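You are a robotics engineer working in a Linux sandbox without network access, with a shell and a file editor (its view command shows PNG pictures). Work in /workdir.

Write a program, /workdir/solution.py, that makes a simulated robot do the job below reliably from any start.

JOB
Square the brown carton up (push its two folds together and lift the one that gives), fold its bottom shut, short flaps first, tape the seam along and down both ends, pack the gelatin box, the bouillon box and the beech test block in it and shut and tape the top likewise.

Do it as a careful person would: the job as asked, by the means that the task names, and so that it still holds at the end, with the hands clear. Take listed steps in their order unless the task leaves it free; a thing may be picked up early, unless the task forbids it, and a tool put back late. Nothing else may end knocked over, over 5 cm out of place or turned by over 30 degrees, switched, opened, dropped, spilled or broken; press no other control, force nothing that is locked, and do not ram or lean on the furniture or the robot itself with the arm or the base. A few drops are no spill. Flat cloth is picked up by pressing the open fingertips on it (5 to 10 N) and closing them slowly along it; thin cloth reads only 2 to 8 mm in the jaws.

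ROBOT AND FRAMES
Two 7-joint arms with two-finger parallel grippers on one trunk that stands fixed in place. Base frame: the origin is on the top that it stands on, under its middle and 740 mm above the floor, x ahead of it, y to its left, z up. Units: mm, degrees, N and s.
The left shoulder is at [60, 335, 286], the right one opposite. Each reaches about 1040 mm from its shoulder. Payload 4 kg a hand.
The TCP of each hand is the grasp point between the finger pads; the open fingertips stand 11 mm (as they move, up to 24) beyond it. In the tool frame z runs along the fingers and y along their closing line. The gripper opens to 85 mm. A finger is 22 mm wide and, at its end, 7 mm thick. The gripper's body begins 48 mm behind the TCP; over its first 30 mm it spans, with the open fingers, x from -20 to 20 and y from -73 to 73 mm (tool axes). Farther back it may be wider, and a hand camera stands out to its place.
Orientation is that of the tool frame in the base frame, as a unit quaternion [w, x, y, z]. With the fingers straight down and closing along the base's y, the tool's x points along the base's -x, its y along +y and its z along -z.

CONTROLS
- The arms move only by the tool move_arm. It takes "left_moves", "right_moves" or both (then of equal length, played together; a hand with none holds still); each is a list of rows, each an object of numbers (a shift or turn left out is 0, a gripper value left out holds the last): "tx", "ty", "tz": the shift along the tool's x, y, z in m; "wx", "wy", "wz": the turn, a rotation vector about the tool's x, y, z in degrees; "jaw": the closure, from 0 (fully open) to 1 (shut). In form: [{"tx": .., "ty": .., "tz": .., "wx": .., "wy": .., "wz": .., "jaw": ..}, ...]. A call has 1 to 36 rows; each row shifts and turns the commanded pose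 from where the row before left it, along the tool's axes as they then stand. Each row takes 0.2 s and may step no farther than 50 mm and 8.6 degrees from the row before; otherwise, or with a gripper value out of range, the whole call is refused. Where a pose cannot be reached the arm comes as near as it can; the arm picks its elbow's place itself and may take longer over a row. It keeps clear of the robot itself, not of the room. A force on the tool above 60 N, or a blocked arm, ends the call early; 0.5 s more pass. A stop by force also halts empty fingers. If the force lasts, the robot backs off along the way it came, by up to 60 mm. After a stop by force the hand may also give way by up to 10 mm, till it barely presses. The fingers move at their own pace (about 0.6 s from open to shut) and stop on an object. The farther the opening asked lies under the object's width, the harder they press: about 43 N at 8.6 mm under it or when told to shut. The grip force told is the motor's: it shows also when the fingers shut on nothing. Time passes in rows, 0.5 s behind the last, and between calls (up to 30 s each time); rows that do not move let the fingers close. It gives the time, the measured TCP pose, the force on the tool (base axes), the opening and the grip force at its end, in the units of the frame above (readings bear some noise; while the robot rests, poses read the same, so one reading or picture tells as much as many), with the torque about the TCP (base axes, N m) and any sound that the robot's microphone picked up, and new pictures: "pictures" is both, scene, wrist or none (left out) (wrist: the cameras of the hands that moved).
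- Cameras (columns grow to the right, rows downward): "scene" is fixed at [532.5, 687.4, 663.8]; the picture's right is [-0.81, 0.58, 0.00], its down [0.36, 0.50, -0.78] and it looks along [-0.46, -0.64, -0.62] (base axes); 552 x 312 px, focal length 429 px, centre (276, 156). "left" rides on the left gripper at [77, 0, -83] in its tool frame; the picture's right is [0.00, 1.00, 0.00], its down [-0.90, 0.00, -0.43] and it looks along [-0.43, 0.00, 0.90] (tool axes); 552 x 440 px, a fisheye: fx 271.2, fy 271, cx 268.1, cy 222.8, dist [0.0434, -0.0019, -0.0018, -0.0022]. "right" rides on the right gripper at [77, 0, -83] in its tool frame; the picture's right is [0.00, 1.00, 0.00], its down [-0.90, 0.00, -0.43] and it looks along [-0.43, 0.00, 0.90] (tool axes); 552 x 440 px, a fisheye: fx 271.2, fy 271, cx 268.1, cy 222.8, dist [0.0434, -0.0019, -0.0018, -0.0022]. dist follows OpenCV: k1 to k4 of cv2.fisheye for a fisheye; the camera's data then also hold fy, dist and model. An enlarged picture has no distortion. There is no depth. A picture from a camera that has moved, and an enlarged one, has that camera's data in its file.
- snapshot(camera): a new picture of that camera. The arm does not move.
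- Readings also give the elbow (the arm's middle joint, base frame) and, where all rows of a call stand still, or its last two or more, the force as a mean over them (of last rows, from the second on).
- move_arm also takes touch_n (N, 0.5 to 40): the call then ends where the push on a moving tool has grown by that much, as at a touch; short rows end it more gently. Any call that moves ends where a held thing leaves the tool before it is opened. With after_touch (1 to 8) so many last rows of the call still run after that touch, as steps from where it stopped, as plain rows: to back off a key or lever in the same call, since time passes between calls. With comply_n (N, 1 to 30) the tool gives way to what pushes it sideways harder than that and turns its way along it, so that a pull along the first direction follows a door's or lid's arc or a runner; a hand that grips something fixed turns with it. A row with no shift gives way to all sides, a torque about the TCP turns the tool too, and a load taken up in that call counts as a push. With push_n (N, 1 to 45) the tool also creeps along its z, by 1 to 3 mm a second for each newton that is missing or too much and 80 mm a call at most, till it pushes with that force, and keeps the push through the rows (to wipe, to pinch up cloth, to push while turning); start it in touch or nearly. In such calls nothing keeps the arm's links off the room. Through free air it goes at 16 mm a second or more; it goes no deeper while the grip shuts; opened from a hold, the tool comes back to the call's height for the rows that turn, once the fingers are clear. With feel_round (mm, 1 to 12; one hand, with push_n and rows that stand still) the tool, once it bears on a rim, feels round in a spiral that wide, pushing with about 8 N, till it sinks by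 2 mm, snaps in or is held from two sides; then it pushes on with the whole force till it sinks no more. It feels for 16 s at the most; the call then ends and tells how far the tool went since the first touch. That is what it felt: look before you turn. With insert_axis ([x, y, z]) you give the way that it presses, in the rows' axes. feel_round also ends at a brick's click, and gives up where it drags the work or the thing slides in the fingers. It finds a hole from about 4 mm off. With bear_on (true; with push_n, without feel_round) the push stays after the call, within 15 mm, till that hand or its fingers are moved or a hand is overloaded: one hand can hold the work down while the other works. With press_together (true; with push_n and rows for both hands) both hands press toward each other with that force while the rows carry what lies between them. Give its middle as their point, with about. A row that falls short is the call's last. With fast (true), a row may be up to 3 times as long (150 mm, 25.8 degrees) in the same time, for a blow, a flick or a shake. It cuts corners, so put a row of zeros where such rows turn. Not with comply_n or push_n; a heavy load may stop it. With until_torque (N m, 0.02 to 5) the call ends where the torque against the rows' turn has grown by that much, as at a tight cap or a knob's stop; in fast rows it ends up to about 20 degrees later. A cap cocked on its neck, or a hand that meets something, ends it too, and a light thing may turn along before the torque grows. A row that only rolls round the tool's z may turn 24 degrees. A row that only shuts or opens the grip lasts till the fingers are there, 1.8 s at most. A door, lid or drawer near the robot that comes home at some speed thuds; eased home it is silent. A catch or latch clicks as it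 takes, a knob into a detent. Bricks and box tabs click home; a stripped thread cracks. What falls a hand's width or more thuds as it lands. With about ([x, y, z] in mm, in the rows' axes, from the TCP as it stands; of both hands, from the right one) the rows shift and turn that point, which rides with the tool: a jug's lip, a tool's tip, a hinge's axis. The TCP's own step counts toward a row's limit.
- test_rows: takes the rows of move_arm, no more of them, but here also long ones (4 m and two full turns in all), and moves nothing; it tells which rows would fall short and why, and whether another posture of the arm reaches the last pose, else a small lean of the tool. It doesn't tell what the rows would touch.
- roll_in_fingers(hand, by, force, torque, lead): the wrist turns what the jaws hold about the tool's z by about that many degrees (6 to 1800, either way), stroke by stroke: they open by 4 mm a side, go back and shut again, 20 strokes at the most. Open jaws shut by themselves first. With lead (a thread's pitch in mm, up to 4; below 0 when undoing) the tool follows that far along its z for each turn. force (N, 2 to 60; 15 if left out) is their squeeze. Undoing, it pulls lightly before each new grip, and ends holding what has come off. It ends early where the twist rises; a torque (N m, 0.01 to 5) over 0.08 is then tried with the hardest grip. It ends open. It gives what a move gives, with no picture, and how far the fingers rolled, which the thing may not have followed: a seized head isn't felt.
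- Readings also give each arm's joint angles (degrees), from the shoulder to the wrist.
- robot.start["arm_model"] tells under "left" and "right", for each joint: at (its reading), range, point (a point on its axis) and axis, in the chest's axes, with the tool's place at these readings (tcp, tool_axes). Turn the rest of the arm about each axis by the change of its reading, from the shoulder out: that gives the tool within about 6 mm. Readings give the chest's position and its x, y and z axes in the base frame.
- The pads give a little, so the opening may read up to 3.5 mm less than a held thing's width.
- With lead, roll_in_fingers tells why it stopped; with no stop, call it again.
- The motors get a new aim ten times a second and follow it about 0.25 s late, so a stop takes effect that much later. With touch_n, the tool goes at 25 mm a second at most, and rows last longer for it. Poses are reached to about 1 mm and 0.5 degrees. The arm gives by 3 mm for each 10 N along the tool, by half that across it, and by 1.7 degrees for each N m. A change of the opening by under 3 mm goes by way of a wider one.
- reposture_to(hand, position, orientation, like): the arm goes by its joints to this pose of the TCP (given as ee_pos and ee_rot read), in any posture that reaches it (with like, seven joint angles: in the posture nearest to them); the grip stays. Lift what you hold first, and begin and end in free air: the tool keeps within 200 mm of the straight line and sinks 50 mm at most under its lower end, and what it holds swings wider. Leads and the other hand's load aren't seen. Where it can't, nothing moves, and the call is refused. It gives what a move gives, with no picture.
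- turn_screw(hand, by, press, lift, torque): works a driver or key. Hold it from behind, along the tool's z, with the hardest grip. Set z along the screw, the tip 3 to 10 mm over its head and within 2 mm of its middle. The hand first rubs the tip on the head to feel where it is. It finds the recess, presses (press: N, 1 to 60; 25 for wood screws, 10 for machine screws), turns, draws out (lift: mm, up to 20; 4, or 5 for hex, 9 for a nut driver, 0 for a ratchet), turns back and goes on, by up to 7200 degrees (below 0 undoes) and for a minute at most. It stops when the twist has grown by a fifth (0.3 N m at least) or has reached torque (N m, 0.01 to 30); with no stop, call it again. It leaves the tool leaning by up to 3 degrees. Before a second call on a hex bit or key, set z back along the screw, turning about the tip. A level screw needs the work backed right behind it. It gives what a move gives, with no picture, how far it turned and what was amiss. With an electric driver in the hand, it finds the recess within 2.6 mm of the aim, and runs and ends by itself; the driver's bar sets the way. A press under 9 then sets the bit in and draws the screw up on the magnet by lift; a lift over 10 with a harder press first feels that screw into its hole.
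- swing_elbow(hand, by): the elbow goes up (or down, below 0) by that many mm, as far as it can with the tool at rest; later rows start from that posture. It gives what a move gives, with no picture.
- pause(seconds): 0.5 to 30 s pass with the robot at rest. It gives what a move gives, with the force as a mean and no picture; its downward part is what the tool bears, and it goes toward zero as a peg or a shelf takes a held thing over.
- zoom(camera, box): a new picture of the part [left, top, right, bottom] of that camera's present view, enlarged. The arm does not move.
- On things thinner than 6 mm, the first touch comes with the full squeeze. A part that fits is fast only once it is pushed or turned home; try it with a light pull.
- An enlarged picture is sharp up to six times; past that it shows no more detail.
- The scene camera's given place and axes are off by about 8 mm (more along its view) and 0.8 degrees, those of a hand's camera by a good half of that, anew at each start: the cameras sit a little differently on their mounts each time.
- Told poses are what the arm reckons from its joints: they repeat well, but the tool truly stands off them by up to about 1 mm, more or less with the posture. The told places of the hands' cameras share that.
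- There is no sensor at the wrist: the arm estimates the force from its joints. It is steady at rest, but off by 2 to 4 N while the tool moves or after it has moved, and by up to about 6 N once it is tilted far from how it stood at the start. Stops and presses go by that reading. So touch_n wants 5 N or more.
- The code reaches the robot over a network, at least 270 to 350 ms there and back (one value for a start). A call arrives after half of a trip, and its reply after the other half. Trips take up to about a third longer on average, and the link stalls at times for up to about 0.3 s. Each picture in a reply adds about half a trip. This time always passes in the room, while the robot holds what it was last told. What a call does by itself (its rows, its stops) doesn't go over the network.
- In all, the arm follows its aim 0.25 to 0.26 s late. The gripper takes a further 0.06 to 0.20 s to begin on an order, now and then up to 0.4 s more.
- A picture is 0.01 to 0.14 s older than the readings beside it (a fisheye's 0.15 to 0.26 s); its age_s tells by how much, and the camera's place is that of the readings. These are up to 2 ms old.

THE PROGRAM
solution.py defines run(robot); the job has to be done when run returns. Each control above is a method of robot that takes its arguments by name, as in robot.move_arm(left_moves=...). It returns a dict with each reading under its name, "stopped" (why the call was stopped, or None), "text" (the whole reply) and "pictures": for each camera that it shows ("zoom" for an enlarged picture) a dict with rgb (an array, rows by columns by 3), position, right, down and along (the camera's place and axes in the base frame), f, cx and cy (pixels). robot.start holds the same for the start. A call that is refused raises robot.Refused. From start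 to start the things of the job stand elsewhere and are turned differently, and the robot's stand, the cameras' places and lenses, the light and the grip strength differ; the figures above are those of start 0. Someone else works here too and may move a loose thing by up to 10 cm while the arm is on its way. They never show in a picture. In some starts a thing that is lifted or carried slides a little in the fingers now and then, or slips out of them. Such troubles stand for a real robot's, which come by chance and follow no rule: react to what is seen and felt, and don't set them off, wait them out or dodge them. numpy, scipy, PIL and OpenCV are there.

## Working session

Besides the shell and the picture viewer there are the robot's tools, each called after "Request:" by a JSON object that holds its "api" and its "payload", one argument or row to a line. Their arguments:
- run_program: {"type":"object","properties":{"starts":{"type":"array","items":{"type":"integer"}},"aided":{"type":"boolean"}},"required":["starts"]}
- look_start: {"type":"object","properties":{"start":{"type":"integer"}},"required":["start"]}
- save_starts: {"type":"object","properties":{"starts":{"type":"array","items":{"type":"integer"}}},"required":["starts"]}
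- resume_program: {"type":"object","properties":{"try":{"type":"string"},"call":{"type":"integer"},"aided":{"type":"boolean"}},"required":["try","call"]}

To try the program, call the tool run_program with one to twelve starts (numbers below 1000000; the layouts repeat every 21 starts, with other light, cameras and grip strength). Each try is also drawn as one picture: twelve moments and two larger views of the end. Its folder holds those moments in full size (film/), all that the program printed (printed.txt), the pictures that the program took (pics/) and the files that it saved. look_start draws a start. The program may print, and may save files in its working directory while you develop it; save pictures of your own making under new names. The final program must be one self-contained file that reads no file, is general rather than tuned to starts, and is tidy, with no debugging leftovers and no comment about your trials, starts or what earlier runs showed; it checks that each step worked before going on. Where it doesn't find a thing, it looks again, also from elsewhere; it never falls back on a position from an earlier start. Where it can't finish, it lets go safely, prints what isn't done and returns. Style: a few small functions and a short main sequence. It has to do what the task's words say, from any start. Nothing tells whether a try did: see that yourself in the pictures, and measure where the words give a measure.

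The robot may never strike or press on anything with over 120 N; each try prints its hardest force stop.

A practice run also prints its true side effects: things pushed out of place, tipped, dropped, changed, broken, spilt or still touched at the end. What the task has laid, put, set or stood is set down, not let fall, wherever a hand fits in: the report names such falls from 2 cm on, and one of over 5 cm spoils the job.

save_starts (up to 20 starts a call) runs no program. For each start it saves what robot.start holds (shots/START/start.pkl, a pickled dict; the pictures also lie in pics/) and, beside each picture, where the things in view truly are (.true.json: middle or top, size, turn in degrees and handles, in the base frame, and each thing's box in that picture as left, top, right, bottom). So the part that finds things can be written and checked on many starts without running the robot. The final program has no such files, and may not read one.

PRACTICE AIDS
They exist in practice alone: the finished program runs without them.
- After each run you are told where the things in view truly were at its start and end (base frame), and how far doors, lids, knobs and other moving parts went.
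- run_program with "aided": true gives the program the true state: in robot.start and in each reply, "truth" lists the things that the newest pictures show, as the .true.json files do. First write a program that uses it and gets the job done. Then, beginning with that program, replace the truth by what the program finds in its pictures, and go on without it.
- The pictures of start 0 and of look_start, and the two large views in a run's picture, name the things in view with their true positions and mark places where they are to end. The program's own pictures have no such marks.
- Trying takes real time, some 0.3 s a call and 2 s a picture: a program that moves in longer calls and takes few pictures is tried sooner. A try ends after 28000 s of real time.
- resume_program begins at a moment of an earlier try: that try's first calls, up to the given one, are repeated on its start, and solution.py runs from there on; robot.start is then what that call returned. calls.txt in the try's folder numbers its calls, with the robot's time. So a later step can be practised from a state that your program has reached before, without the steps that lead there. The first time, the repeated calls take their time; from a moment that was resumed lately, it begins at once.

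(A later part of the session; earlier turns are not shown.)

```bash
cd /workdir; cat src/a_geometry.py src/b_motion.py
```

```text
"""Squares up a flat carton, tapes its bottom, packs three things in it and tapes its top.

Lengths are in mm, angles in degrees, forces in N. A pose is a 4 x 4 matrix in the base frame.
"""
import itertools
import re
from contextlib import suppress
from functools import partial

import cv2
import numpy as np
from scipy.optimize import least_squares
from scipy.spatial.transform import Rotation

X, Y, Z = np.eye(3)
inv, norm = np.linalg.inv, np.linalg.norm
HANDS = ("left", "right")
OTHER = {"left": "right", "right": "left"}
SIDE = {"left": 1, "right": -1}


class Failed(Exception):
    """A step did not work."""


# ---------------------------------------------------------------- geometry

def sin(angle):
    return np.sin(np.radians(angle))


def cos(angle):
    return np.cos(np.radians(angle))


def unit(v):
    return np.asarray(v, float) / norm(v, axis=-1, keepdims=True)


def heading(angle):
    return X * cos(angle) + Y * sin(angle)


def bearing(v):
    return np.degrees(np.arctan2(v[1], v[0]))


def turn(axis, angle):
    return Rotation.from_rotvec(unit(axis) * angle, degrees=True).as_matrix()


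def turn_of(R):
    return Rotation.from_matrix(R).as_rotvec(degrees=True)


def pose(p, R=np.eye(3)):
    T = np.eye(4)
    T[:3, :3], T[:3, 3] = R, p
    return T


def axes(z, x):
    """The rotation with this z axis whose x axis is nearest to x."""
    y = unit(np.cross(z, x))
    return np.column_stack([np.cross(y, unit(z)), y, unit(z)])


def leaning(out, lean):
    """A hand that points down and has its wrist and its camera leant toward out."""
    return axes(-Z * cos(lean) - out * sin(lean), out)


def shifted(T, by):
    return pose(by) @ T


def carried(T, points):
    """Points, or balls (points with a radius), taken from the frame T to the frame that T is in."""
    moved = points[..., :3] @ T[..., :3, :3].swapaxes(-1, -2) + T[..., None, :3, 3]
    rest = np.broadcast_to(points[..., 3:], moved.shape[:-1] + (points.shape[-1] - 3,))
    return np.concatenate([moved, rest], -1)


def apart(A, B):
    """Distance and angle between two poses."""
    return norm(A[:3, 3] - B[:3, 3]), norm(turn_of(A[:3, :3].T @ B[:3, :3]))


def near(A, B, distance, angle):
    return np.less(apart(A, B), (distance, angle)).all()


def between(A, B, share):
    R = Rotation.from_rotvec(turn_of(A[:3, :3].T @ B[:3, :3]) * share, degrees=True).as_matrix()
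    return pose(A[:3, 3] + (B[:3, 3] - A[:3, 3]) * share, A[:3, :3] @ R)


def subdivided(paths, step, angle):
    """Equally long paths, cut alike into pieces no longer than step and angle."""
    out = [[path[0]] for path in paths]
    for i in range(1, len(paths[0])):
        longest = np.max([apart(path[i - 1], path[i]) for path in paths], 0) / (step, angle)
        n = max(1, int(np.ceil(longest.max() - 1e-6)))
        for path, fine in zip(paths, out):
            fine += [between(path[i - 1], path[i], (k + 1) / n) for k in range(n)]
    return out


def ball_gap(A, B):
    """The least gap between two sets of balls."""
    a, b = A[..., :3], B[..., :3]
    squares = (a * a).sum(-1)[..., None] + (b * b).sum(-1)[..., None, :] - 2 * a @ b.swapaxes(-1, -2)
    return ((np.sqrt(np.abs(squares)) - B[..., None, :, 3]).min(-1) - A[..., 3]).min(-1)


def box_gap(balls, T, half):
    """The least gap between a set of balls and a box."""
    d = np.abs((balls[..., :3] - T[:3, 3]) @ T[:3, :3]) - half
    return (norm(np.maximum(d, 0), axis=-1) + np.minimum(d.max(-1), 0) - balls[..., 3]).min(-1)


# ---------------------------------------------------------------- arms

TRUNK = np.array([[0, 0, 15, 55], [40, 0, 72, 34], [0, 0, 72, 34], [-50, 0, 72, 38]]
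                 + [[(80 - z) / 8, 0, z, 24 if z < 850 else 90] for z in range(110, 1100, 40)]
                 + [[60, y, z, 50] for y in (330, -330) for z in range(25, 250, 50)], float)
FINGERTIPS = np.array([[x, y, 23.7] for x in (11, -11) for y in (5, -5)])


def hand_balls(opening):
    """Balls that cover a hand, in its tool frame."""
    y, s = opening / 2 + 6, opening / 85
    half = np.array([[0, y, 12 - 13 * s, 11], [0, y + 8, -18 - 13 * s, 17],
                     [0, 42 + 12 * s, -62 - 5 * s, 20], [57, 26, -152, 24]])
    body = [[0, 0, -72, 25], [0, 0, -120, 42], [-40, 0, -100, 22], [80, 0, -100, 20],
            [0, 0, -170, 40], [0, 0, -215, 40], [0, 0, -260, 48]]
    return np.vstack([half, half * [1, -1, 1, 1], body])


def touching(point, R, direction):
    """The tool pose at which the fingertips, coming along direction, just touch point."""
    corners = FINGERTIPS @ R.T
    reach = corners @ direction
    return pose(point - corners[reach > reach.max() - 0.01].mean(0), R)


class Chain:
    """Kinematics of one arm, for many postures at once."""

    def __init__(self, model, chest):
        self.zero = np.array(model["at"])
        self.low, self.high = np.array(model["range"], float).T
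        self.points, self.axes = np.array(model["point"]) + chest, unit(model["axis"])
        tool_axes = np.array(model["tool_axes"])
        self.tool = pose(model["tcp"] + chest, axes(tool_axes[2], tool_axes[0]))
        self.cross = np.array([np.cross(np.eye(3), axis) for axis in self.axes])

    def forward(self, q):
        """Tool poses, joint points and joint axes."""
        angle = (q - self.zero).T[..., None, None]
        cross, points = self.cross[:, None], self.points[:, None, :, None]
        M = np.tile(np.eye(4), (7, len(q), 1, 1))
        M[..., :3, :3] += sin(angle) * cross + (1 - cos(angle)) * (cross @ cross)
        M[..., :3, 3:] = points - M[..., :3, :3] @ points
        M = np.array(list(itertools.accumulate(M, np.matmul)))
        points = (M[..., :3, :3] @ points + M[..., :3, 3:])[..., 0]
        directions = (M[..., :3, :3] @ self.axes[:, None, :, None])[..., 0]
        return M[-1] @ self.tool, points.swapaxes(0, 1), directions.swapaxes(0, 1)

    def solve(self, T, q, rounds):
        """The postures that q settle into for the pose T, and which of them reach it."""
        for _ in range(rounds):
            F, points, directions = self.forward(q)
            twist = np.radians(turn_of(T[:3, :3] @ F[:, :3, :3].swapaxes(1, 2)))
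            error = np.hstack([T[:3, 3] - F[:, :3, 3], 200 * twist])
            size = norm(error, axis=1)
            if size.max() < 0.3:
                break
            J = np.concatenate([np.cross(directions, F[:, None, :3, 3] - points), 200 * directions], 2)
            error *= 120 / np.maximum(size, 120)[:, None]
            change = J @ np.linalg.solve(J.swapaxes(1, 2) @ J + 100 * np.eye(6), error[..., None])
            q = np.clip(q + np.degrees(change[..., 0]), self.low, self.high)
        return q, size < 1

    def follow(self, path, q):
        """The runs of postures (run, step, joint) that follow the whole path from near q."""
        runs = np.zeros((len(q), 0, 7))
        for i, T in enumerate(path):
            q, good = self.solve(T, q, 6 if i else 40)
            q, runs = q[good], np.concatenate([runs, q[:, None]], 1)[good]
            if not len(q):
                break
        return runs

    def balls(self, q, hand):
        """Balls that cover the upper arm (7), the forearm (5) and the hand."""
        T, points, _ = self.forward(q)
        centres = np.concatenate([np.linspace(points[:, 1], points[:, 3], 7, axis=1),
                                  np.linspace(points[:, 3], points[:, 5], 6, axis=1)[:, 1:]], 1)
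        radii = np.tile([62, 55, 50, 48, 48, 55, 62, 55, 45, 42, 42, 52], (len(q), 1))
        return np.concatenate([np.dstack([centres, radii]), carried(T, hand)], 1)


def merit(ease, room):
    return ease + 10 * np.sqrt(np.clip(room, 0, 80)) + 10 * np.minimum(room, 0)


def route(start, goal, free, low, high, chance):
    """A chain of postures with free straight ways between them, by two random trees. It is empty if they never meet."""
    def grow(tree, target):
        branch = min(tree, key=lambda b: norm(b[-1] - target))
        for q in np.linspace(branch[-1], target, int(np.abs(target - branch[-1]).max() / 20) + 2)[1:]:
            if not free(branch[-1], q):
                break
            branch = branch + [q]
            tree.append(branch)
        return branch

    trees = [[start]], [[goal]]
    for k in range(1500):
        target = start + (goal - start) * chance.rand() + chance.randn(7) * (10 + k / 5)
        one = grow(trees[k % 2], np.clip(target, low, high))
        two = grow(trees[1 - k % 2], one[-1])
        if np.allclose(one[-1], two[-1]):
            return two + one[::-1] if k % 2 else one + two[::-1]
    return []


def shortened(way, free):
    if len(way) < 3:
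        return way
    farthest = next(i for i in range(len(way) - 1, 0, -1) if i == 1 or free(way[0], way[i]))
    return [way[0], *shortened(way[farthest:], free)]


class Arms:
    """Moves the two arms and keeps them clear of the robot, the room and the things."""

    def __init__(self, robot):
        self.robot, self.reply = robot, robot.start
        chest = np.array(robot.start["chest position"])
        self.chain = {h: Chain(robot.start["arm_model"][h], chest) for h in HANDS}
        self.aim = {h: self.at(h) for h in HANDS}
        self.held, self.heard = {}, ""
        self.furniture, self.things = [], []
        self.chance = np.random.RandomState(0)

    def at(self, h):
        w, *xyz = self.reply[h + "_ee_rot"]
        return pose(self.reply[h + "_ee_pos"], Rotation.from_quat([*xyz, w]).as_matrix())

    def joints(self, h):
        return np.clip(self.reply[h + "_joint angles"], self.chain[h].low, self.chain[h].high)

    def opening(self, h):
        return self.reply[h + "_grip_width"]

    def give(self, h):
        """How far the hand is pushed off its aim."""
        return self.at(h)[:3, 3] - self.aim[h][:3, 3]

    def move(self, paths, step=40, angle=8, opening=None, **options):
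        """Takes the hands along their paths together. Returns False if a touch ended the move."""
        hands = list(paths)
        rest = subdivided([[self.aim[h], *np.reshape(paths[h], (-1, 4, 4))] for h in hands], step, angle)
        while len(rest[0]) > 1:
            rest = subdivided([[self.aim[h]] + path[1:] for h, path in zip(hands, rest)], 45, 8.3)
            rows = {h + "_moves": [self.row(A, B, opening) for A, B in zip(path, path[1:37])]
                    for h, path in zip(hands, rest)}
            self.reply = self.robot.move_arm(**rows, **options)
            self.heard += " ".join(re.findall("heard:(.*)", self.reply["text"]))
            why = self.reply["stopped"] or ("out of reach" if "out of reach" in self.reply["text"] else "")
            row = re.search(r"in row (\d+)", why)
            done = int(row[1]) - 1 if row else min(36, len(rest[0]) - 1) - bool(why)
            rest = [path[done:] for path in rest]
            for h, path in zip(hands, rest):
                self.aim[h] = self.at(h) if why else path[0]
                if "as was asked" in why:
                    way, got = (T[:3, 3] - path[0][:3, 3] for T in (path[1], self.at(h)))
                    self.aim[h] = between(path[0], path[1], got @ way / (way @ way + 1e-9))
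                self.check_hold(h)
            if "as was asked" in why:
                return False
            if why and "left the tool" not in why:
                raise Failed(f"a move ended early ({why})")
        return True

    @staticmethod
    def row(A, B, opening):
        D = inv(A) @ B
        row = dict(zip(("tx", "ty", "tz", "wx", "wy", "wz"), np.r_[D[:3, 3] / 1000, turn_of(D[:3, :3])].tolist()))
        return row if opening is None else {**row, "jaw": float(1 - opening / 85)}

    def shift(self, hands, by, **options):
        return self.move({h: shifted(self.aim[h], by) for h in hands}, **options)

    def set_opening(self, hands, opening):
        if any(abs(self.opening(h) - opening) > 2 for h in hands):
            self.shift(hands, 0 * Z, opening=opening)

    def close_gently(self, h, width):
        """Closes on a thing in short steps, so that the fingers neither strike nor crush it."""
        for opening in width + 3.6 - 3.2 * np.arange(4):
            self.move({h: [self.aim[h]] * 4}, opening=opening)

    def grips(self, h):
        return self.opening(h) > 12 and self.reply[h + "_finger_force"] > 2.5

    def check_hold(self, h):
        if h in self.held and not self.grips(h):
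            raise Failed(f"the {self.held.pop(h)[0].name} left the fingers")

    def body(self, h, opening=None):
        """Balls that cover a hand and what it holds."""
        balls = hand_balls(self.opening(h) if opening is None else opening)
        if h in self.held:
            thing, grip = self.held[h]
            balls = np.vstack([balls, carried(inv(grip), thing.balls())])
        return balls

    def balls(self, h):
        return self.chain[h].balls(self.joints(h)[None], self.body(h))[0]

    def standing(self):
        """The things that are known to stand on the bench."""
        lifted = [thing for thing, _ in self.held.values()]
        return [thing for thing in self.things if thing not in lifted and thing.pose is not None]

    def room(self, balls):
        return min(ball_gap(balls, TRUNK), *(box_gap(balls, *box) for box in self.furniture))

    def clearance(self, h, q, at_work=False, in_step=False):
        """The room round each posture. A hand at work may touch things; an arm in step is judged elsewhere."""
        balls = self.chain[h].balls(q, self.body(h))
        robot = TRUNK if in_step else np.vstack([TRUNK, self.balls(OTHER[h])])
        shy = balls[:, :12] if at_work else balls
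        gaps = [(shy[..., 2] - shy[..., 3]).min(1), ball_gap(balls[:, 3:], robot),
                ball_gap(balls[:, 11:], balls[:, :4]), ball_gap(balls[:, 12:24], balls[:, 4:9])]
        gaps += [box_gap(balls[:, 1:], *box) for box in self.furniture]
        return np.min(gaps + [box_gap(shy[:, 1:], *thing.box()) for thing in self.standing()], 0)

    def swing(self, h, A, B):
        """Poses that lead from A to B round the front of the shoulder."""
        def turned(T, angle):
            return pose(shoulder, turn(Z, angle)) @ shifted(T, -shoulder)

        shoulder = self.chain[h].points[1]
        angle = bearing(B[:3, 3] - shoulder) - bearing(A[:3, 3] - shoulder)
        return [turned(between(A, turned(B, -angle), share), angle * share) for share in np.linspace(0, 1, 9)]

    def lead_in(self, h, T):
        """The present posture and, if the arm can swing from it to T, the postures on that way."""
        now = self.joints(h)
        return [now, *self.chain[h].follow(self.swing(h, self.aim[h], T), now[None]).reshape(-1, 7)]

    def ways(self, h, path, in_step, count):
        """The better ways of following the path, each as its ease, its room, its first posture and its balls."""
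        chain, now, chance = self.chain[h], self.lead_in(h, path[0])[-1], np.random.RandomState(0)
        seeds = np.vstack([now, now + chance.randn(15, 7) * 25, chance.uniform(chain.low, chain.high, (count, 7)) * 0.8])
        runs = chain.follow(path, seeds)
        if not len(runs):
            return []
        play, bend = np.minimum(runs - chain.low, chain.high - runs).min(1), np.abs(runs[..., [1, 5]]).min((1, 2))
        ease = (8 * np.sqrt(np.minimum(play, 30)).sum(1) + np.minimum(bend, 20)
                - (0.6 if h in self.held else 0.12) * np.abs(runs[:, 0] - now).max(1))
        some = runs[:, np.linspace(0, len(path) - 1, min(len(path), 13)).astype(int)]
        room = self.clearance(h, some.reshape(-1, 7), True, in_step).reshape(len(runs), -1).min(1)
        return [(ease[i], room[i], runs[i, 0], chain.balls(some[i], self.body(h))) for i in np.argsort(-merit(ease, room))[:25]]

    def postures(self, paths, least_room=-10, count=300):
        """The best postures from which one arm, or both in step, can follow these paths, or None."""
        choices, fine = [], subdivided(list(paths.values()), 40, 10)
        for ways in itertools.product(*(self.ways(h, path, len(paths) == 2, count) for h, path in zip(paths, fine))):
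            ease, rooms, starts, balls = zip(*ways)
            room = min([*rooms, *(ball_gap(arm[:, :12], other).min() for arm, other in itertools.permutations(balls, 2))])
            if room > least_room:
                choices.append((merit(sum(ease), room), dict(zip(paths, starts))))
        return max(choices, key=lambda choice: choice[0])[1] if choices else None

    def can(self, h, path, least_room=8):
        stretch = norm(np.array(path)[:, :3] @ [0, 0, -310, 1] - self.chain[h].points[1], axis=1)
        hand = carried(np.array(path), self.body(h)).reshape(-1, 4)
        return (250 < stretch.min() and stretch.max() < 725 and self.room(hand) > least_room
                and self.postures({h: path}, least_room, 60) is not None)

    def best_postures(self, paths):
        goals = self.postures(paths)
        if goals is None:
            raise Failed(f"out of reach for the {' and the '.join(paths)} arm")
        return goals

    def reach(self, paths, like=None):
        """Takes the hands through free air to the starts of their paths, in the best postures or like those given."""
        like = like or self.best_postures(paths)
        goals = {h: self.chain[h].solve(path[0], like[h][None], 40)[0][0] for h, path in paths.items()}
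        order = sorted(paths, key=lambda h: -ball_gap(self.chain[h].balls(goals[h][None], self.body(h))[0], self.balls(OTHER[h])))
        if len(order) == 2 and self.clearance(order[0], goals[order[0]][None], True) < 0:
            self.rest(order[1])
        for h in order:
            self.travel(h, paths[h][0], goals[h])

    def travel(self, h, T, goal):
        """Goes to the pose T in the posture goal, by a wider way if the robot refuses one."""
        for margin in (25, 45, 65):
            way = self.free_way(h, T, goal, margin)
            if all(self.glide(h, a, b, T if np.allclose(b, goal) else None) for a, b in zip(way, way[1:])):
                return
        raise Failed(f"the {h} arm finds no way")

    def free_way(self, h, T, goal, margin):
        """Postures from the present one to the goal, with free straight ways between them."""
        chain, ends = self.chain[h], np.array([self.joints(h), goal])
        end_room = self.clearance(h, ends)

        def free(a, b, margin=margin):
            q = np.linspace(a, b, int(np.abs(a - b).max() / 3) + 2)
            wanted = (end_room - 2 + 0.5 * np.abs(q[:, None] - ends).max(2)).min(1)
            return (self.clearance(h, q) > np.minimum(wanted, margin)).all()

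        def length(way):
            q = np.vstack([np.linspace(a, b, 8) for a, b in zip(way, way[1:])])
            return norm(np.diff(chain.forward(q)[0][:, :3, 3], axis=0), axis=1).sum()

        way = shortened([*self.lead_in(h, T), goal], free)
        if all(free(a, b, margin - 19 * (h in self.held)) for a, b in zip(way, way[1:])):
            return way
        limits = chain.low + [3, 3, 3, 20, 3, 3, 3], chain.high - 3
        routes = (route(*ends, free, *limits, self.chance) for _ in range(8 if h in self.held else 3))
        routes = [shortened(way, free) for way in itertools.takewhile(len, routes)]
        if not routes:
            raise Failed(f"the {h} arm finds no free way")
        return min(routes, key=length)

    def glide(self, h, a, b, T=None):
        """Goes from one posture to another in hops that the robot accepts. Returns False if there are none."""
        poses = self.chain[h].forward(np.linspace(a, b, 9))[0]
        p = poses[:, :3, 3]
        direct = p[:, 2].min() > p[[0, -1], 2].min() - 30 and norm(p - np.linspace(p[0], p[-1], 9), axis=1).max() < 150
        if direct and self.hop(h, poses[-1] if T is None else T, b):
            return True
        return np.abs(a - b).max() > 8 and self.glide(h, a, (a + b) / 2) and self.glide(h, (a + b) / 2, b, T)

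    def rest(self, *hands):
        """Takes those of the hands that are empty out of the way and opens them."""
        hands = [h for h in hands if h not in self.held]
        for h in hands:
            T = pose([350, 420 * SIDE[h], 380], leaning(heading(45 * SIDE[h]), 0))
            if not near(T, self.aim[h], 5, 5):
                self.reach({h: [T]})
        self.set_opening(hands, 85)

    def hop(self, h, T, q):
        """Goes to a pose and a posture by the joints. Returns False if the robot refuses."""
        *xyz, w = Rotation.from_matrix(T[:3, :3]).as_quat().tolist()
        try:
            self.reply = self.robot.reposture_to(hand=h, position=T[:3, 3].tolist(), orientation=[w, *xyz], like=q.tolist())
        except self.robot.Refused:
            return False
        self.aim[h] = self.at(h) if self.reply["stopped"] else T
        self.check_hold(h)
        if self.reply["stopped"]:
            raise Failed(f"a move ended early ({self.reply['stopped']})")
        return True
```

```bash
cd /workdir; cat src/c_vision.py src/d_things.py src/e_scene.py
```

```text
# ---------------------------------------------------------------- pictures

FOCAL, WIDE, HIGH = 240, 760, 520                # the distortion-free picture
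RAYS = unit(np.dstack([*np.meshgrid(np.arange(WIDE) - WIDE / 2, np.arange(HIGH) - HIGH / 2),
                       np.full((HIGH, WIDE), FOCAL)])).astype(np.float32)
PIXELS = np.arange(HIGH * WIDE).reshape(HIGH, WIDE)
CAMERA = pose([77, 0, -83], axes([-0.4305, 0, 0.9026], Y))
TINTS = {"bench": (-0.10, 0.07), "brown": (0.22, -0.35), "green": (-0.22, -0.20),   # log red/green, log blue/green
         "purple": (0.16, 0.26), "red": (0.90, -0.17), "amber": (0.50, -0.80)}
FLOOR_TINT = (0.11, -0.19)


def view(eye, target, up):
    """The tool pose that has the hand's camera at eye and shows the target above the fingers."""
    along = np.subtract(target, eye)
    return pose(eye, axes(along, np.cross(along, up)) @ turn(X, -10)) @ inv(CAMERA)


class Picture:
    """A hand camera's picture, freed of the fisheye's distortion and of its colour cast."""

    def __init__(self, shot, robot_balls):
        self.told = self.pose = pose(shot["position"], axes(shot["along"], shot["right"]))
        angle = np.arccos(RAYS[..., 2])
        scale = np.polyval([*shot["dist"][::-1], 1], angle ** 2) / np.sinc(angle / np.pi)
        source = RAYS[..., :2] * scale[..., None] * (shot["f"], shot["fy"]) + (shot["cx"], shot["cy"])
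        rgb = cv2.remap(cv2.GaussianBlur(shot["rgb"].astype(np.float32), (0, 0), 0.6),
                        source.astype(np.float32), None, cv2.INTER_LINEAR)
        self.grey = rgb.mean(2).astype(np.uint8)
        self.tint = np.log((rgb[..., ::2] + 4) / (rgb[..., 1:2] + 4))
        self.clear = (rgb.max(2) > 25) & (angle < 1.0)
        for *centre, radius in carried(inv(self.pose), robot_balls).astype(np.float32):
            if norm(centre) > radius:
                self.clear &= RAYS @ np.array(centre) < np.sqrt(norm(centre) ** 2 - radius ** 2)

    def correct(self, mount, cast):
        self.pose, self.tint = self.told @ mount, self.tint - np.float32(cast)
        return self

    def votes(self, colours):
        """1 where a pixel has one of the colours, -1 where it has another, 0 where the robot hides it."""
        off = {name: norm(self.tint - np.float32(tint), axis=2) for name, tint in TINTS.items()}
        own = np.min([off.pop(name) for name in colours], 0)
        other = np.min(list(off.values()), 0)
        floor = np.uint8(norm(self.tint - np.float32(FLOOR_TINT), axis=2) < np.minimum(own, other))
        floor = cv2.morphologyEx(floor, cv2.MORPH_OPEN, np.ones((4, 4)))
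        return np.clip(3 * (other - own) / (other + own), -1, 1.0 - 2 * floor) * self.clear

    def pixels(self, points):
        local = (points - self.pose[:3, 3]) @ self.pose[:3, :3]
        return local[..., :2] * FOCAL / np.maximum(local[..., 2:], 10) + (WIDE / 2, HIGH / 2)

    def sample(self, image, points):
        return cv2.remap(image.astype(np.float32), self.pixels(points).astype(np.float32), None, cv2.INTER_LINEAR)

    def cover(self, image, solids):
        """The pixels of the image that these convex solids would cover."""
        pixels = self.pixels(solids)
        low = np.clip(pixels.min((0, 1)), 0, (WIDE - 1, HIGH - 1)).astype(int)
        high = np.clip(pixels.max((0, 1)) + 2, 1, (WIDE, HIGH)).astype(int)
        mask = np.zeros((high - low)[::-1], np.uint8)
        for outline in ((pixels - low) * 16).astype(np.int32):
            cv2.fillConvexPoly(mask, cv2.convexHull(outline), 1, shift=4)
        return image[low[1]:high[1], low[0]:high[0]][mask.view(bool)]


def mount_error(pictures):
    """How a camera sits off its told place: rays to the same detail from two places have to meet."""
    sift, matcher, pairs = cv2.SIFT_create(contrastThreshold=0.015), cv2.BFMatcher(), []
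    details = [(p, *sift.detectAndCompute(p.grey, p.clear.astype(np.uint8))) for p in pictures]
    for (one, spots, codes), (two, other_spots, other_codes) in itertools.combinations(details, 2):
        pairs += [((one.told, two.told), (spots[a.queryIdx].pt, other_spots[a.trainIdx].pt))
                  for a, b in matcher.knnMatch(codes, other_codes, 2) if a.distance < 0.75 * b.distance]
    places, pixels = map(np.array, zip(*pairs))
    rays = unit(np.insert(pixels - 0.25 - (WIDE / 2, HIGH / 2), 2, FOCAL, axis=2))

    def mount(x):
        return pose(3 * x[:3], Rotation.from_rotvec(0.3 * x[3:], degrees=True).as_matrix())

    def misses(x):
        T = places @ mount(x)
        way = unit(T[:, 1, :3, 3] - T[:, 0, :3, 3])
        a, b = np.cross(way, (T[..., :3, :3] @ rays[..., None])[..., 0].swapaxes(0, 1))
        return FOCAL * (np.cross(a, b) * way).sum(1) / np.hypot(norm(a, axis=1), norm(b, axis=1))

    x = np.zeros(6)
    for limit in (3, 1, 0.5):
        x = least_squares(lambda x: np.r_[limit * np.arctan(misses(x) / limit), 0.4 * x], x).x
    return mount(x)


def climb(score, x, steps, halvings):
    """Pattern search for the highest score. Returns its place."""
    x, best = np.array(x, float), score(np.array(x, float))
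    single = np.diag(steps)[np.nonzero(steps)]
    pairs = [a + sign * b for a, b in itertools.combinations(single[:4], 2) for sign in (1, -1)]
    moves = np.vstack([single, *pairs])
    for scale in 0.5 ** np.arange(halvings + 1):
        before = None
        while best != before:
            before = best
            for move in np.vstack([moves, -moves]) * scale:
                while (value := score(x + move)) > best:
                    best, x = value, x + move
    return x


# ---------------------------------------------------------------- things

CORNERS = np.array(list(itertools.product((-1, 1), repeat=3)))
LENGTH, WIDTH, DEPTH, FLAP, BOARD = 220, 150, 101, 76, 4     # the carton's inner size, flaps and thickness


def slab(centre, size):
    return np.add(centre, CORNERS * size / 2)


def lying_at(x, y, yaw):
    return pose([x, y, 0], turn(Z, yaw))


class Thing:
    """Something made of convex solids. Its origin is on the bench, its x axis along its length."""

    form = give = np.zeros(0)                                # what bends in it, and the steps to try that in

    def __init__(self, name, colours, shape=None):
        self.name, self.colours, self.shape, self.pose = name, colours, np.array(shape), None

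    def solids(self, form):
        return self.shape

    def bounds(self):
        points = self.solids(self.form).reshape(-1, 3)
        return (points.max(0) + points.min(0)) / 2, (points.max(0) - points.min(0)) / 2

    def box(self):
        centre, half = self.bounds()
        return self.pose @ pose(centre), half

    def balls(self):
        """A row of balls along each solid."""
        return np.array([[*centre, norm(s[0] - s[3]) / 2] for s in self.solids(self.form)
                         for centre in np.linspace(s[:4].mean(0), s[4:].mean(0), 7)[1::2]])


class Item(Thing):
    """A box to pack. The fingers close on its y sides; slot is its place in the carton."""

    def __init__(self, name, colour, size, slot):
        super().__init__(name, [colour], [slab(size[2] / 2 * Z, size)])
        self.size, self.slot = size, slot


class Gun(Thing):
    """The tape gun on its side, from the middle of its handle."""

    ROLLER = pose([228.3, -34.1, 29], turn(Z, 53))           # x toward the blade, z along the axle
    ROLLER_RADIUS = 12.5

    def __init__(self):
        roll = [carried(lying_at(127, 26, yaw), slab(29 * Z, [103, 34, 48])) for yaw in range(0, 180, 36)]
        nose = carried(lying_at(209, -20, -35), slab(29 * Z, [70, 8, 48]))
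        super().__init__("tape gun", ["red", "amber"], [slab([2, 0, 29], [130, 22, 26]), *roll, nose])


class Carton(Thing):
    """Its form is the angle between its walls and the angles of its upper short and long flaps."""

    def __init__(self):
        super().__init__("carton", ["brown", "amber"])
        self.stance, self.form = "lying", np.array([2.0, 0, 0])

    @property
    def give(self):
        return [4, 0, 0 if self.stance == "lying" else 8]

    @property
    def rim(self):
        """The height of the upper long flaps' folds."""
        return DEPTH + (2.5 if self.stance == "upright" else FLAP)

    def low_fold(self):
        """The middle of the fold that stays on the bench while the lying carton is opened."""
        return self.pose[:3, 3] - (LENGTH + WIDTH * cos(self.form[0])) / 2 * self.pose[:3, 0]

    def open_to(self, angle):
        self.pose = self.pose @ pose(WIDTH / 2 * (cos(angle) - cos(self.form[0])) * X)
        self.form = np.array([angle, 0.0, 0.0])

    def solids(self, form):
        side, end = WIDTH / 2 * heading(max(form[0], 2)), LENGTH / 2 * X
        corners, rim, panels = [end - side, end + side, side - end, -end - side], self.rim * Z, []
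        for a, b, flap in zip(corners, corners[1:] + corners[:1], [*form[1:]] * 2):
            out = unit([b[1] - a[1], a[0] - b[0], 0])
            panels += [[a, b - a, rim, BOARD * out],
                       [a + rim, b - a, FLAP * (Z * cos(flap) - out * sin(flap)), BOARD * out]]
        if self.stance == "upright":
            panels.append([corners[3], 2 * end, 2 * side, BOARD * Z])
        solids = np.c_[np.ones(8), CORNERS > 0] @ np.array(panels)
        if self.stance == "lying":
            return solids[..., [0, 2, 1]] + [0, -FLAP - DEPTH / 2, side[1] + BOARD]
        return solids


# ---------------------------------------------------------------- finding things

CELL = 8
GRID = np.dstack([*np.mgrid[-960:960:CELL, -960:960:CELL], np.zeros((1920 // CELL,) * 2)])
UNSEEN = [(X, 610, 2000), (-X, 90, 2000), (Y, 700, 2000), (-Y, 700, 2000), (X, 380, 280)]   # side, distance, height
SURVEY = [([200, 180, 560], [60, 150, 0], -X),               # eye, target and up of the left hand's views
          ([220, 60, 450], [100, 380, 0], -Y),
          ([330, 370, 450], [120, 90, 0], X - Y),
          ([420, 200, 440], [130, 130, 0], X + Y)]


def colour_cast(picture):
    """By how much the bench's tint in this picture differs from its own."""
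    tints = picture.sample(picture.tint, GRID)[(norm(GRID - 100 * X, axis=2) < 280) & (picture.sample(picture.clear, GRID) == 1)]
    bluer_half = tints[np.argsort(tints @ [1, -1])[:len(tints) // 2]]
    return np.median(bluer_half, 0) - TINTS["bench"]


def without_specks(mask, least_width):
    disc = cv2.getStructuringElement(cv2.MORPH_ELLIPSE, (least_width // CELL | 1,) * 2)
    return cv2.morphologyEx(np.uint8(mask), cv2.MORPH_OPEN, disc)


def largest_patch(mask):
    _, labels, stats, _ = cv2.connectedComponentsWithStats(without_specks(mask, 100))
    return labels == 1 + np.argmax(np.r_[stats[1:, cv2.CC_STAT_AREA], 0])


def within(points, box, margin=0):
    """Which points lie over or under a level box."""
    T, half = box
    return (np.abs(carried(inv(T), points))[..., :2] < half[:2] + margin).all(-1)


def spanning(T, low, high):
    """The box between two corners in the frame T."""
    return T @ pose(np.add(low, high) / 2), np.abs(np.subtract(high, low)) / 2


def leaning_board(T, left, right, front):
    return spanning(T @ pose(front * Y, turn(X, -22)), [left, 0, 0], [right, 250, 305])


class Scene:
    """Knows where the bench and the things are, and looks for them with the hands' cameras."""

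    def __init__(self, robot):
        self.robot, self.arms = robot, Arms(robot)
        self.carton, self.gun = Carton(), Gun()
        self.items = [Item("gelatin box", "purple", [85, 54, 30], lying_at(-32, -23, 90)),
                      Item("bouillon box", "green", [75, 46, 32], lying_at(33, -25, 90)),
                      Item("beech test block", "brown", [40, 60, 35], lying_at(0, 47, -90))]
        self.arms.things = [self.carton, self.gun, *self.items]
        self.arms.furniture = [(pose(out * (reach + 1000)), np.array([1000, 1000, height])) for out, reach, height in UNSEEN]
        self.calibration = {}
        self.bench = self.open_bench = self.flat_place = self.site = self.gun_hand = None

    def picture(self, h):
        shot = self.robot.snapshot(camera=h)["pictures"][h]
        return Picture(shot, np.vstack([TRUNK, *map(self.arms.balls, HANDS)])).correct(*self.calibration[h])

    def picture_from(self, h, T):
        self.arms.reach({h: [T]})
        return self.picture(h)

    def look_round(self, h):
        self.arms.rest(OTHER[h])
        return [self.picture_from(h, view(*np.array(row) * [1, SIDE[h], 1])) for row in SURVEY]

    def survey(self):
        """Calibrates both cameras, maps the bench, finds the things and picks the place to work at."""
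        arms, pictures = self.arms, []
        arms.move({h: shifted(arms.aim[h], (400 - arms.aim[h][2, 3]) * Z) for h in HANDS})
        for h in sorted(HANDS, key=lambda h: SIDE[h] * arms.aim[h][1, 3]):
            self.calibration[h] = np.eye(4), 0
            own = self.look_round(h)
            self.calibration[h] = mount_error(own), colour_cast(own[0])
            pictures += [p.correct(*self.calibration[h]) for p in own]
        self.take_stock(pictures)

    def take_stock(self, pictures):
        self.map_bench(pictures)
        self.find_all(pictures)
        self.gun_hand = "left" if self.gun.pose[1, 3] > 0 else "right"
        self.site, x = (lying_at(230, -88, 0), 215) if self.gun_hand == "left" else (lying_at(236, 88, -90), 238)
        self.flat_place = lying_at(x, 0, np.copysign(90, self.carton.pose[1, 0]))

    def map_bench(self, pictures):
        """Finds the bench and the instruction board on it. Behind and beside the bench the arms keep out."""
        def share(masks):
            seen = np.sum([p.sample(mask & p.clear, GRID) for p, mask in zip(pictures, masks)], 0)
            return seen / np.maximum(looks, 1)

        looks = np.sum([p.sample(p.clear, GRID) for p in pictures], 0)
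        blue, brown = share(p.tint @ [-1, 1] > 0.1 for p in pictures), share(p.votes(["brown"]) > 0 for p in pictures)
        top = without_specks(cv2.morphologyEx(np.uint8(blue > 0.5), cv2.MORPH_CLOSE, np.ones((3, 3))), 110) > 0
        centre, size, angle = cv2.minAreaRect(GRID[top][:, :2].astype(np.float32))
        T, (long, short) = lying_at(*centre, angle + 90 * (size[0] < size[1])), np.sort(size)[::-1] / 2
        self.bench = T, np.array([long, short, 0])
        card = largest_patch(within(GRID, self.bench) & (brown > 0.7))
        board = GRID[largest_patch(within(GRID, self.bench, -20) & (blue < 0.35) & (looks > 0.9) & ~card)]
        T = T @ lying_at(0, 0, 180 * (carried(inv(T), GRID[card])[:, 1].mean() > 0))     # y toward the wall
        far = np.sign(T[:3, 0] @ T[:3, 3])
        self.arms.furniture = [spanning(T, [-2000, short, 0], [2000, 2000, 2000]),
                               spanning(T, [far * long, -2000, 0], [far * 2000, 2000, 2000]),
                               spanning(T, [-far * (long + 150), -2000, 0], [-far * 2000, 0, 45]),
                               leaning_board(T, -far * (long + 255), -far * 2000, 50)]
        self.open_bench = within(GRID, self.bench)
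        if len(board):
            def front(frame):
                points = carried(inv(frame), board)
                return points[points[:, 1] < points[:, 1].min() + 50]

            T = max((T @ lying_at(0, 0, yaw) for yaw in range(-30, 31, 2)), key=lambda frame: len(front(frame)))
            (left, y, _), (right, _, _) = front(T).min(0) - CELL, front(T).max(0) + CELL
            self.arms.furniture.append(leaning_board(T, left, right, y))
            self.open_bench &= ~within(GRID, spanning(T, [left - 20, y - 20, 0], [right + 20, 2000, 0]))

    def votes(self, thing, picture):
        """The picture's votes for the thing, without those of the pixels that other things account for."""
        votes = picture.votes(thing.colours)
        for other in self.arms.standing():
            if other is not thing:
                solids = carried(other.pose, other.solids(other.form) * [1.04, 1.04, 1])
                votes.flat[picture.cover(PIXELS, solids)] = 0
        return votes

    def fit(self, thing, pictures, guesses):
        """Fits the thing's outline to its colours in the pictures. Returns its pose and form, or None."""
        votes = [self.votes(thing, p) for p in pictures]

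        def covered(x, grown=1):
            solids = carried(lying_at(*x[:3]), thing.solids(x[3:]) * [grown, grown, 1])
            return np.concatenate([p.cover(v, solids) for p, v in zip(pictures, votes)])

        def score(x):
            return covered(x).sum() - 5 * np.abs(x[3:] - thing.form).sum()

        steps = [8, 8, 4, *thing.give]
        starts = sorted((np.r_[T[:2, 3], bearing(T[:3, 0]), thing.form] for T in guesses), key=score)
        x = climb(score, max((climb(score, x, steps, 0) for x in starts[-3:]), key=score), steps, 4)
        inner, outer = covered(x), covered(x, 1.4)
        filled = (inner > 0).sum() / max(100, (inner != 0).sum())
        spilt = ((outer > 0.8).sum() - (inner > 0.8).sum()) / max(100, (outer != 0).sum() - (inner != 0).sum())
        self.quality = filled, spilt
        return (lying_at(*x[:3]), x[3:]) if filled > 0.5 and spilt < 0.5 else None

    def likely_poses(self, thing, pictures):
        """Poses round the spot of the bench that looks most like the thing."""
        centre, half = thing.bounds()
        votes = np.array([p.sample(self.votes(thing, p), GRID + centre[2] * Z) for p in pictures])
        share = np.maximum(votes, 0).sum(0) / (np.abs(votes).sum(0) + 0.1) * self.open_bench
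        spread = np.sqrt(half[0] * half[1]) / CELL
        blob = cv2.GaussianBlur(share, (0, 0), 0.6 * spread) - 1.3 * cv2.GaussianBlur(share, (0, 0), 1.6 * spread)
        x, y, _ = GRID.reshape(-1, 3)[blob.argmax()]
        return [lying_at(x, y, yaw) @ pose(-centre) for yaw in range(0, 360, 20)]

    def recognise(self, thing, pictures):
        """Looks for the thing in these pictures, first where it was. Returns whether it is there."""
        found = thing.pose is not None and self.fit(thing, pictures, [thing.pose])
        if not found:
            found = self.fit(thing, pictures, self.likely_poses(thing, pictures))
            if found and thing is self.carton and found[1][0] < 15:
                found = self.slots_first(found[0], pictures), found[1]
        if found:
            thing.pose, thing.form = found
        return bool(found)

    @staticmethod
    def slots_first(T, pictures):
        """Turns the flat carton's pose so that x points from the slots in its upper layer to the fold that gives."""
        lines = np.array([[[x, y, 12] for y in np.r_[-115:-60:5, 65:120:5]] for x in np.arange(-12, 13) - (LENGTH - WIDTH) / 2])

        def darkness(T):
            greys = [np.median(p.sample(p.grey, carried(T, lines)), axis=1) for p in pictures
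                     if p.sample(p.clear, carried(T, lines)).mean() > 0.9]
            return np.mean([np.median(grey) - grey.min() for grey in greys] or 0)

        return max((T, T @ lying_at(0, 0, 180)), key=darkness)

    def find(self, thing, pictures):
        """Finds the thing in these pictures, or else by looking round."""
        if self.recognise(thing, pictures):
            return
        if not any(self.recognise(thing, self.look_round(h)) for h in HANDS if h not in self.arms.held):
            raise Failed(f"the {thing.name} is nowhere to be seen")

    def find_all(self, pictures):
        for thing in self.arms.things:
            self.find(thing, pictures)

    def look_at_carton(self):
        """Finds the carton from both sides, or with the one hand that is free."""
        centre, pictures = self.site[:3, 3], []
        for h in sorted(set(HANDS) - set(self.arms.held), key=lambda h: SIDE[h] * self.arms.aim[h][1, 3]):
            out = np.array([110, 240 * SIDE[h], 0])
            pictures.append(self.picture_from(h, view(centre + out + 500 * Z, centre + 80 * Z, out)))
        self.find(self.carton, pictures)
        return pictures

    def approach(self, thing, plan, like=None):
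        """Takes the hands to the starts of the paths that plan() gives, and makes sure that the thing is still there."""
        paths, place, form = plan(), thing.pose, thing.form
        self.arms.reach(paths, like)
        seen = self.recognise(thing, [self.picture(h) for h in paths]) and near(place, thing.pose, 15, 10)
        if thing is self.carton:
            thing.pose, thing.form = place, form                # from so near it is seen less well than before
            if not seen:
                self.look_at_carton()
                if seen := near(place, thing.pose, 15, 10):
                    self.arms.reach(plan(), like)
        if not seen:
            raise Failed(f"the {thing.name} is not where it was")
        return plan()
```

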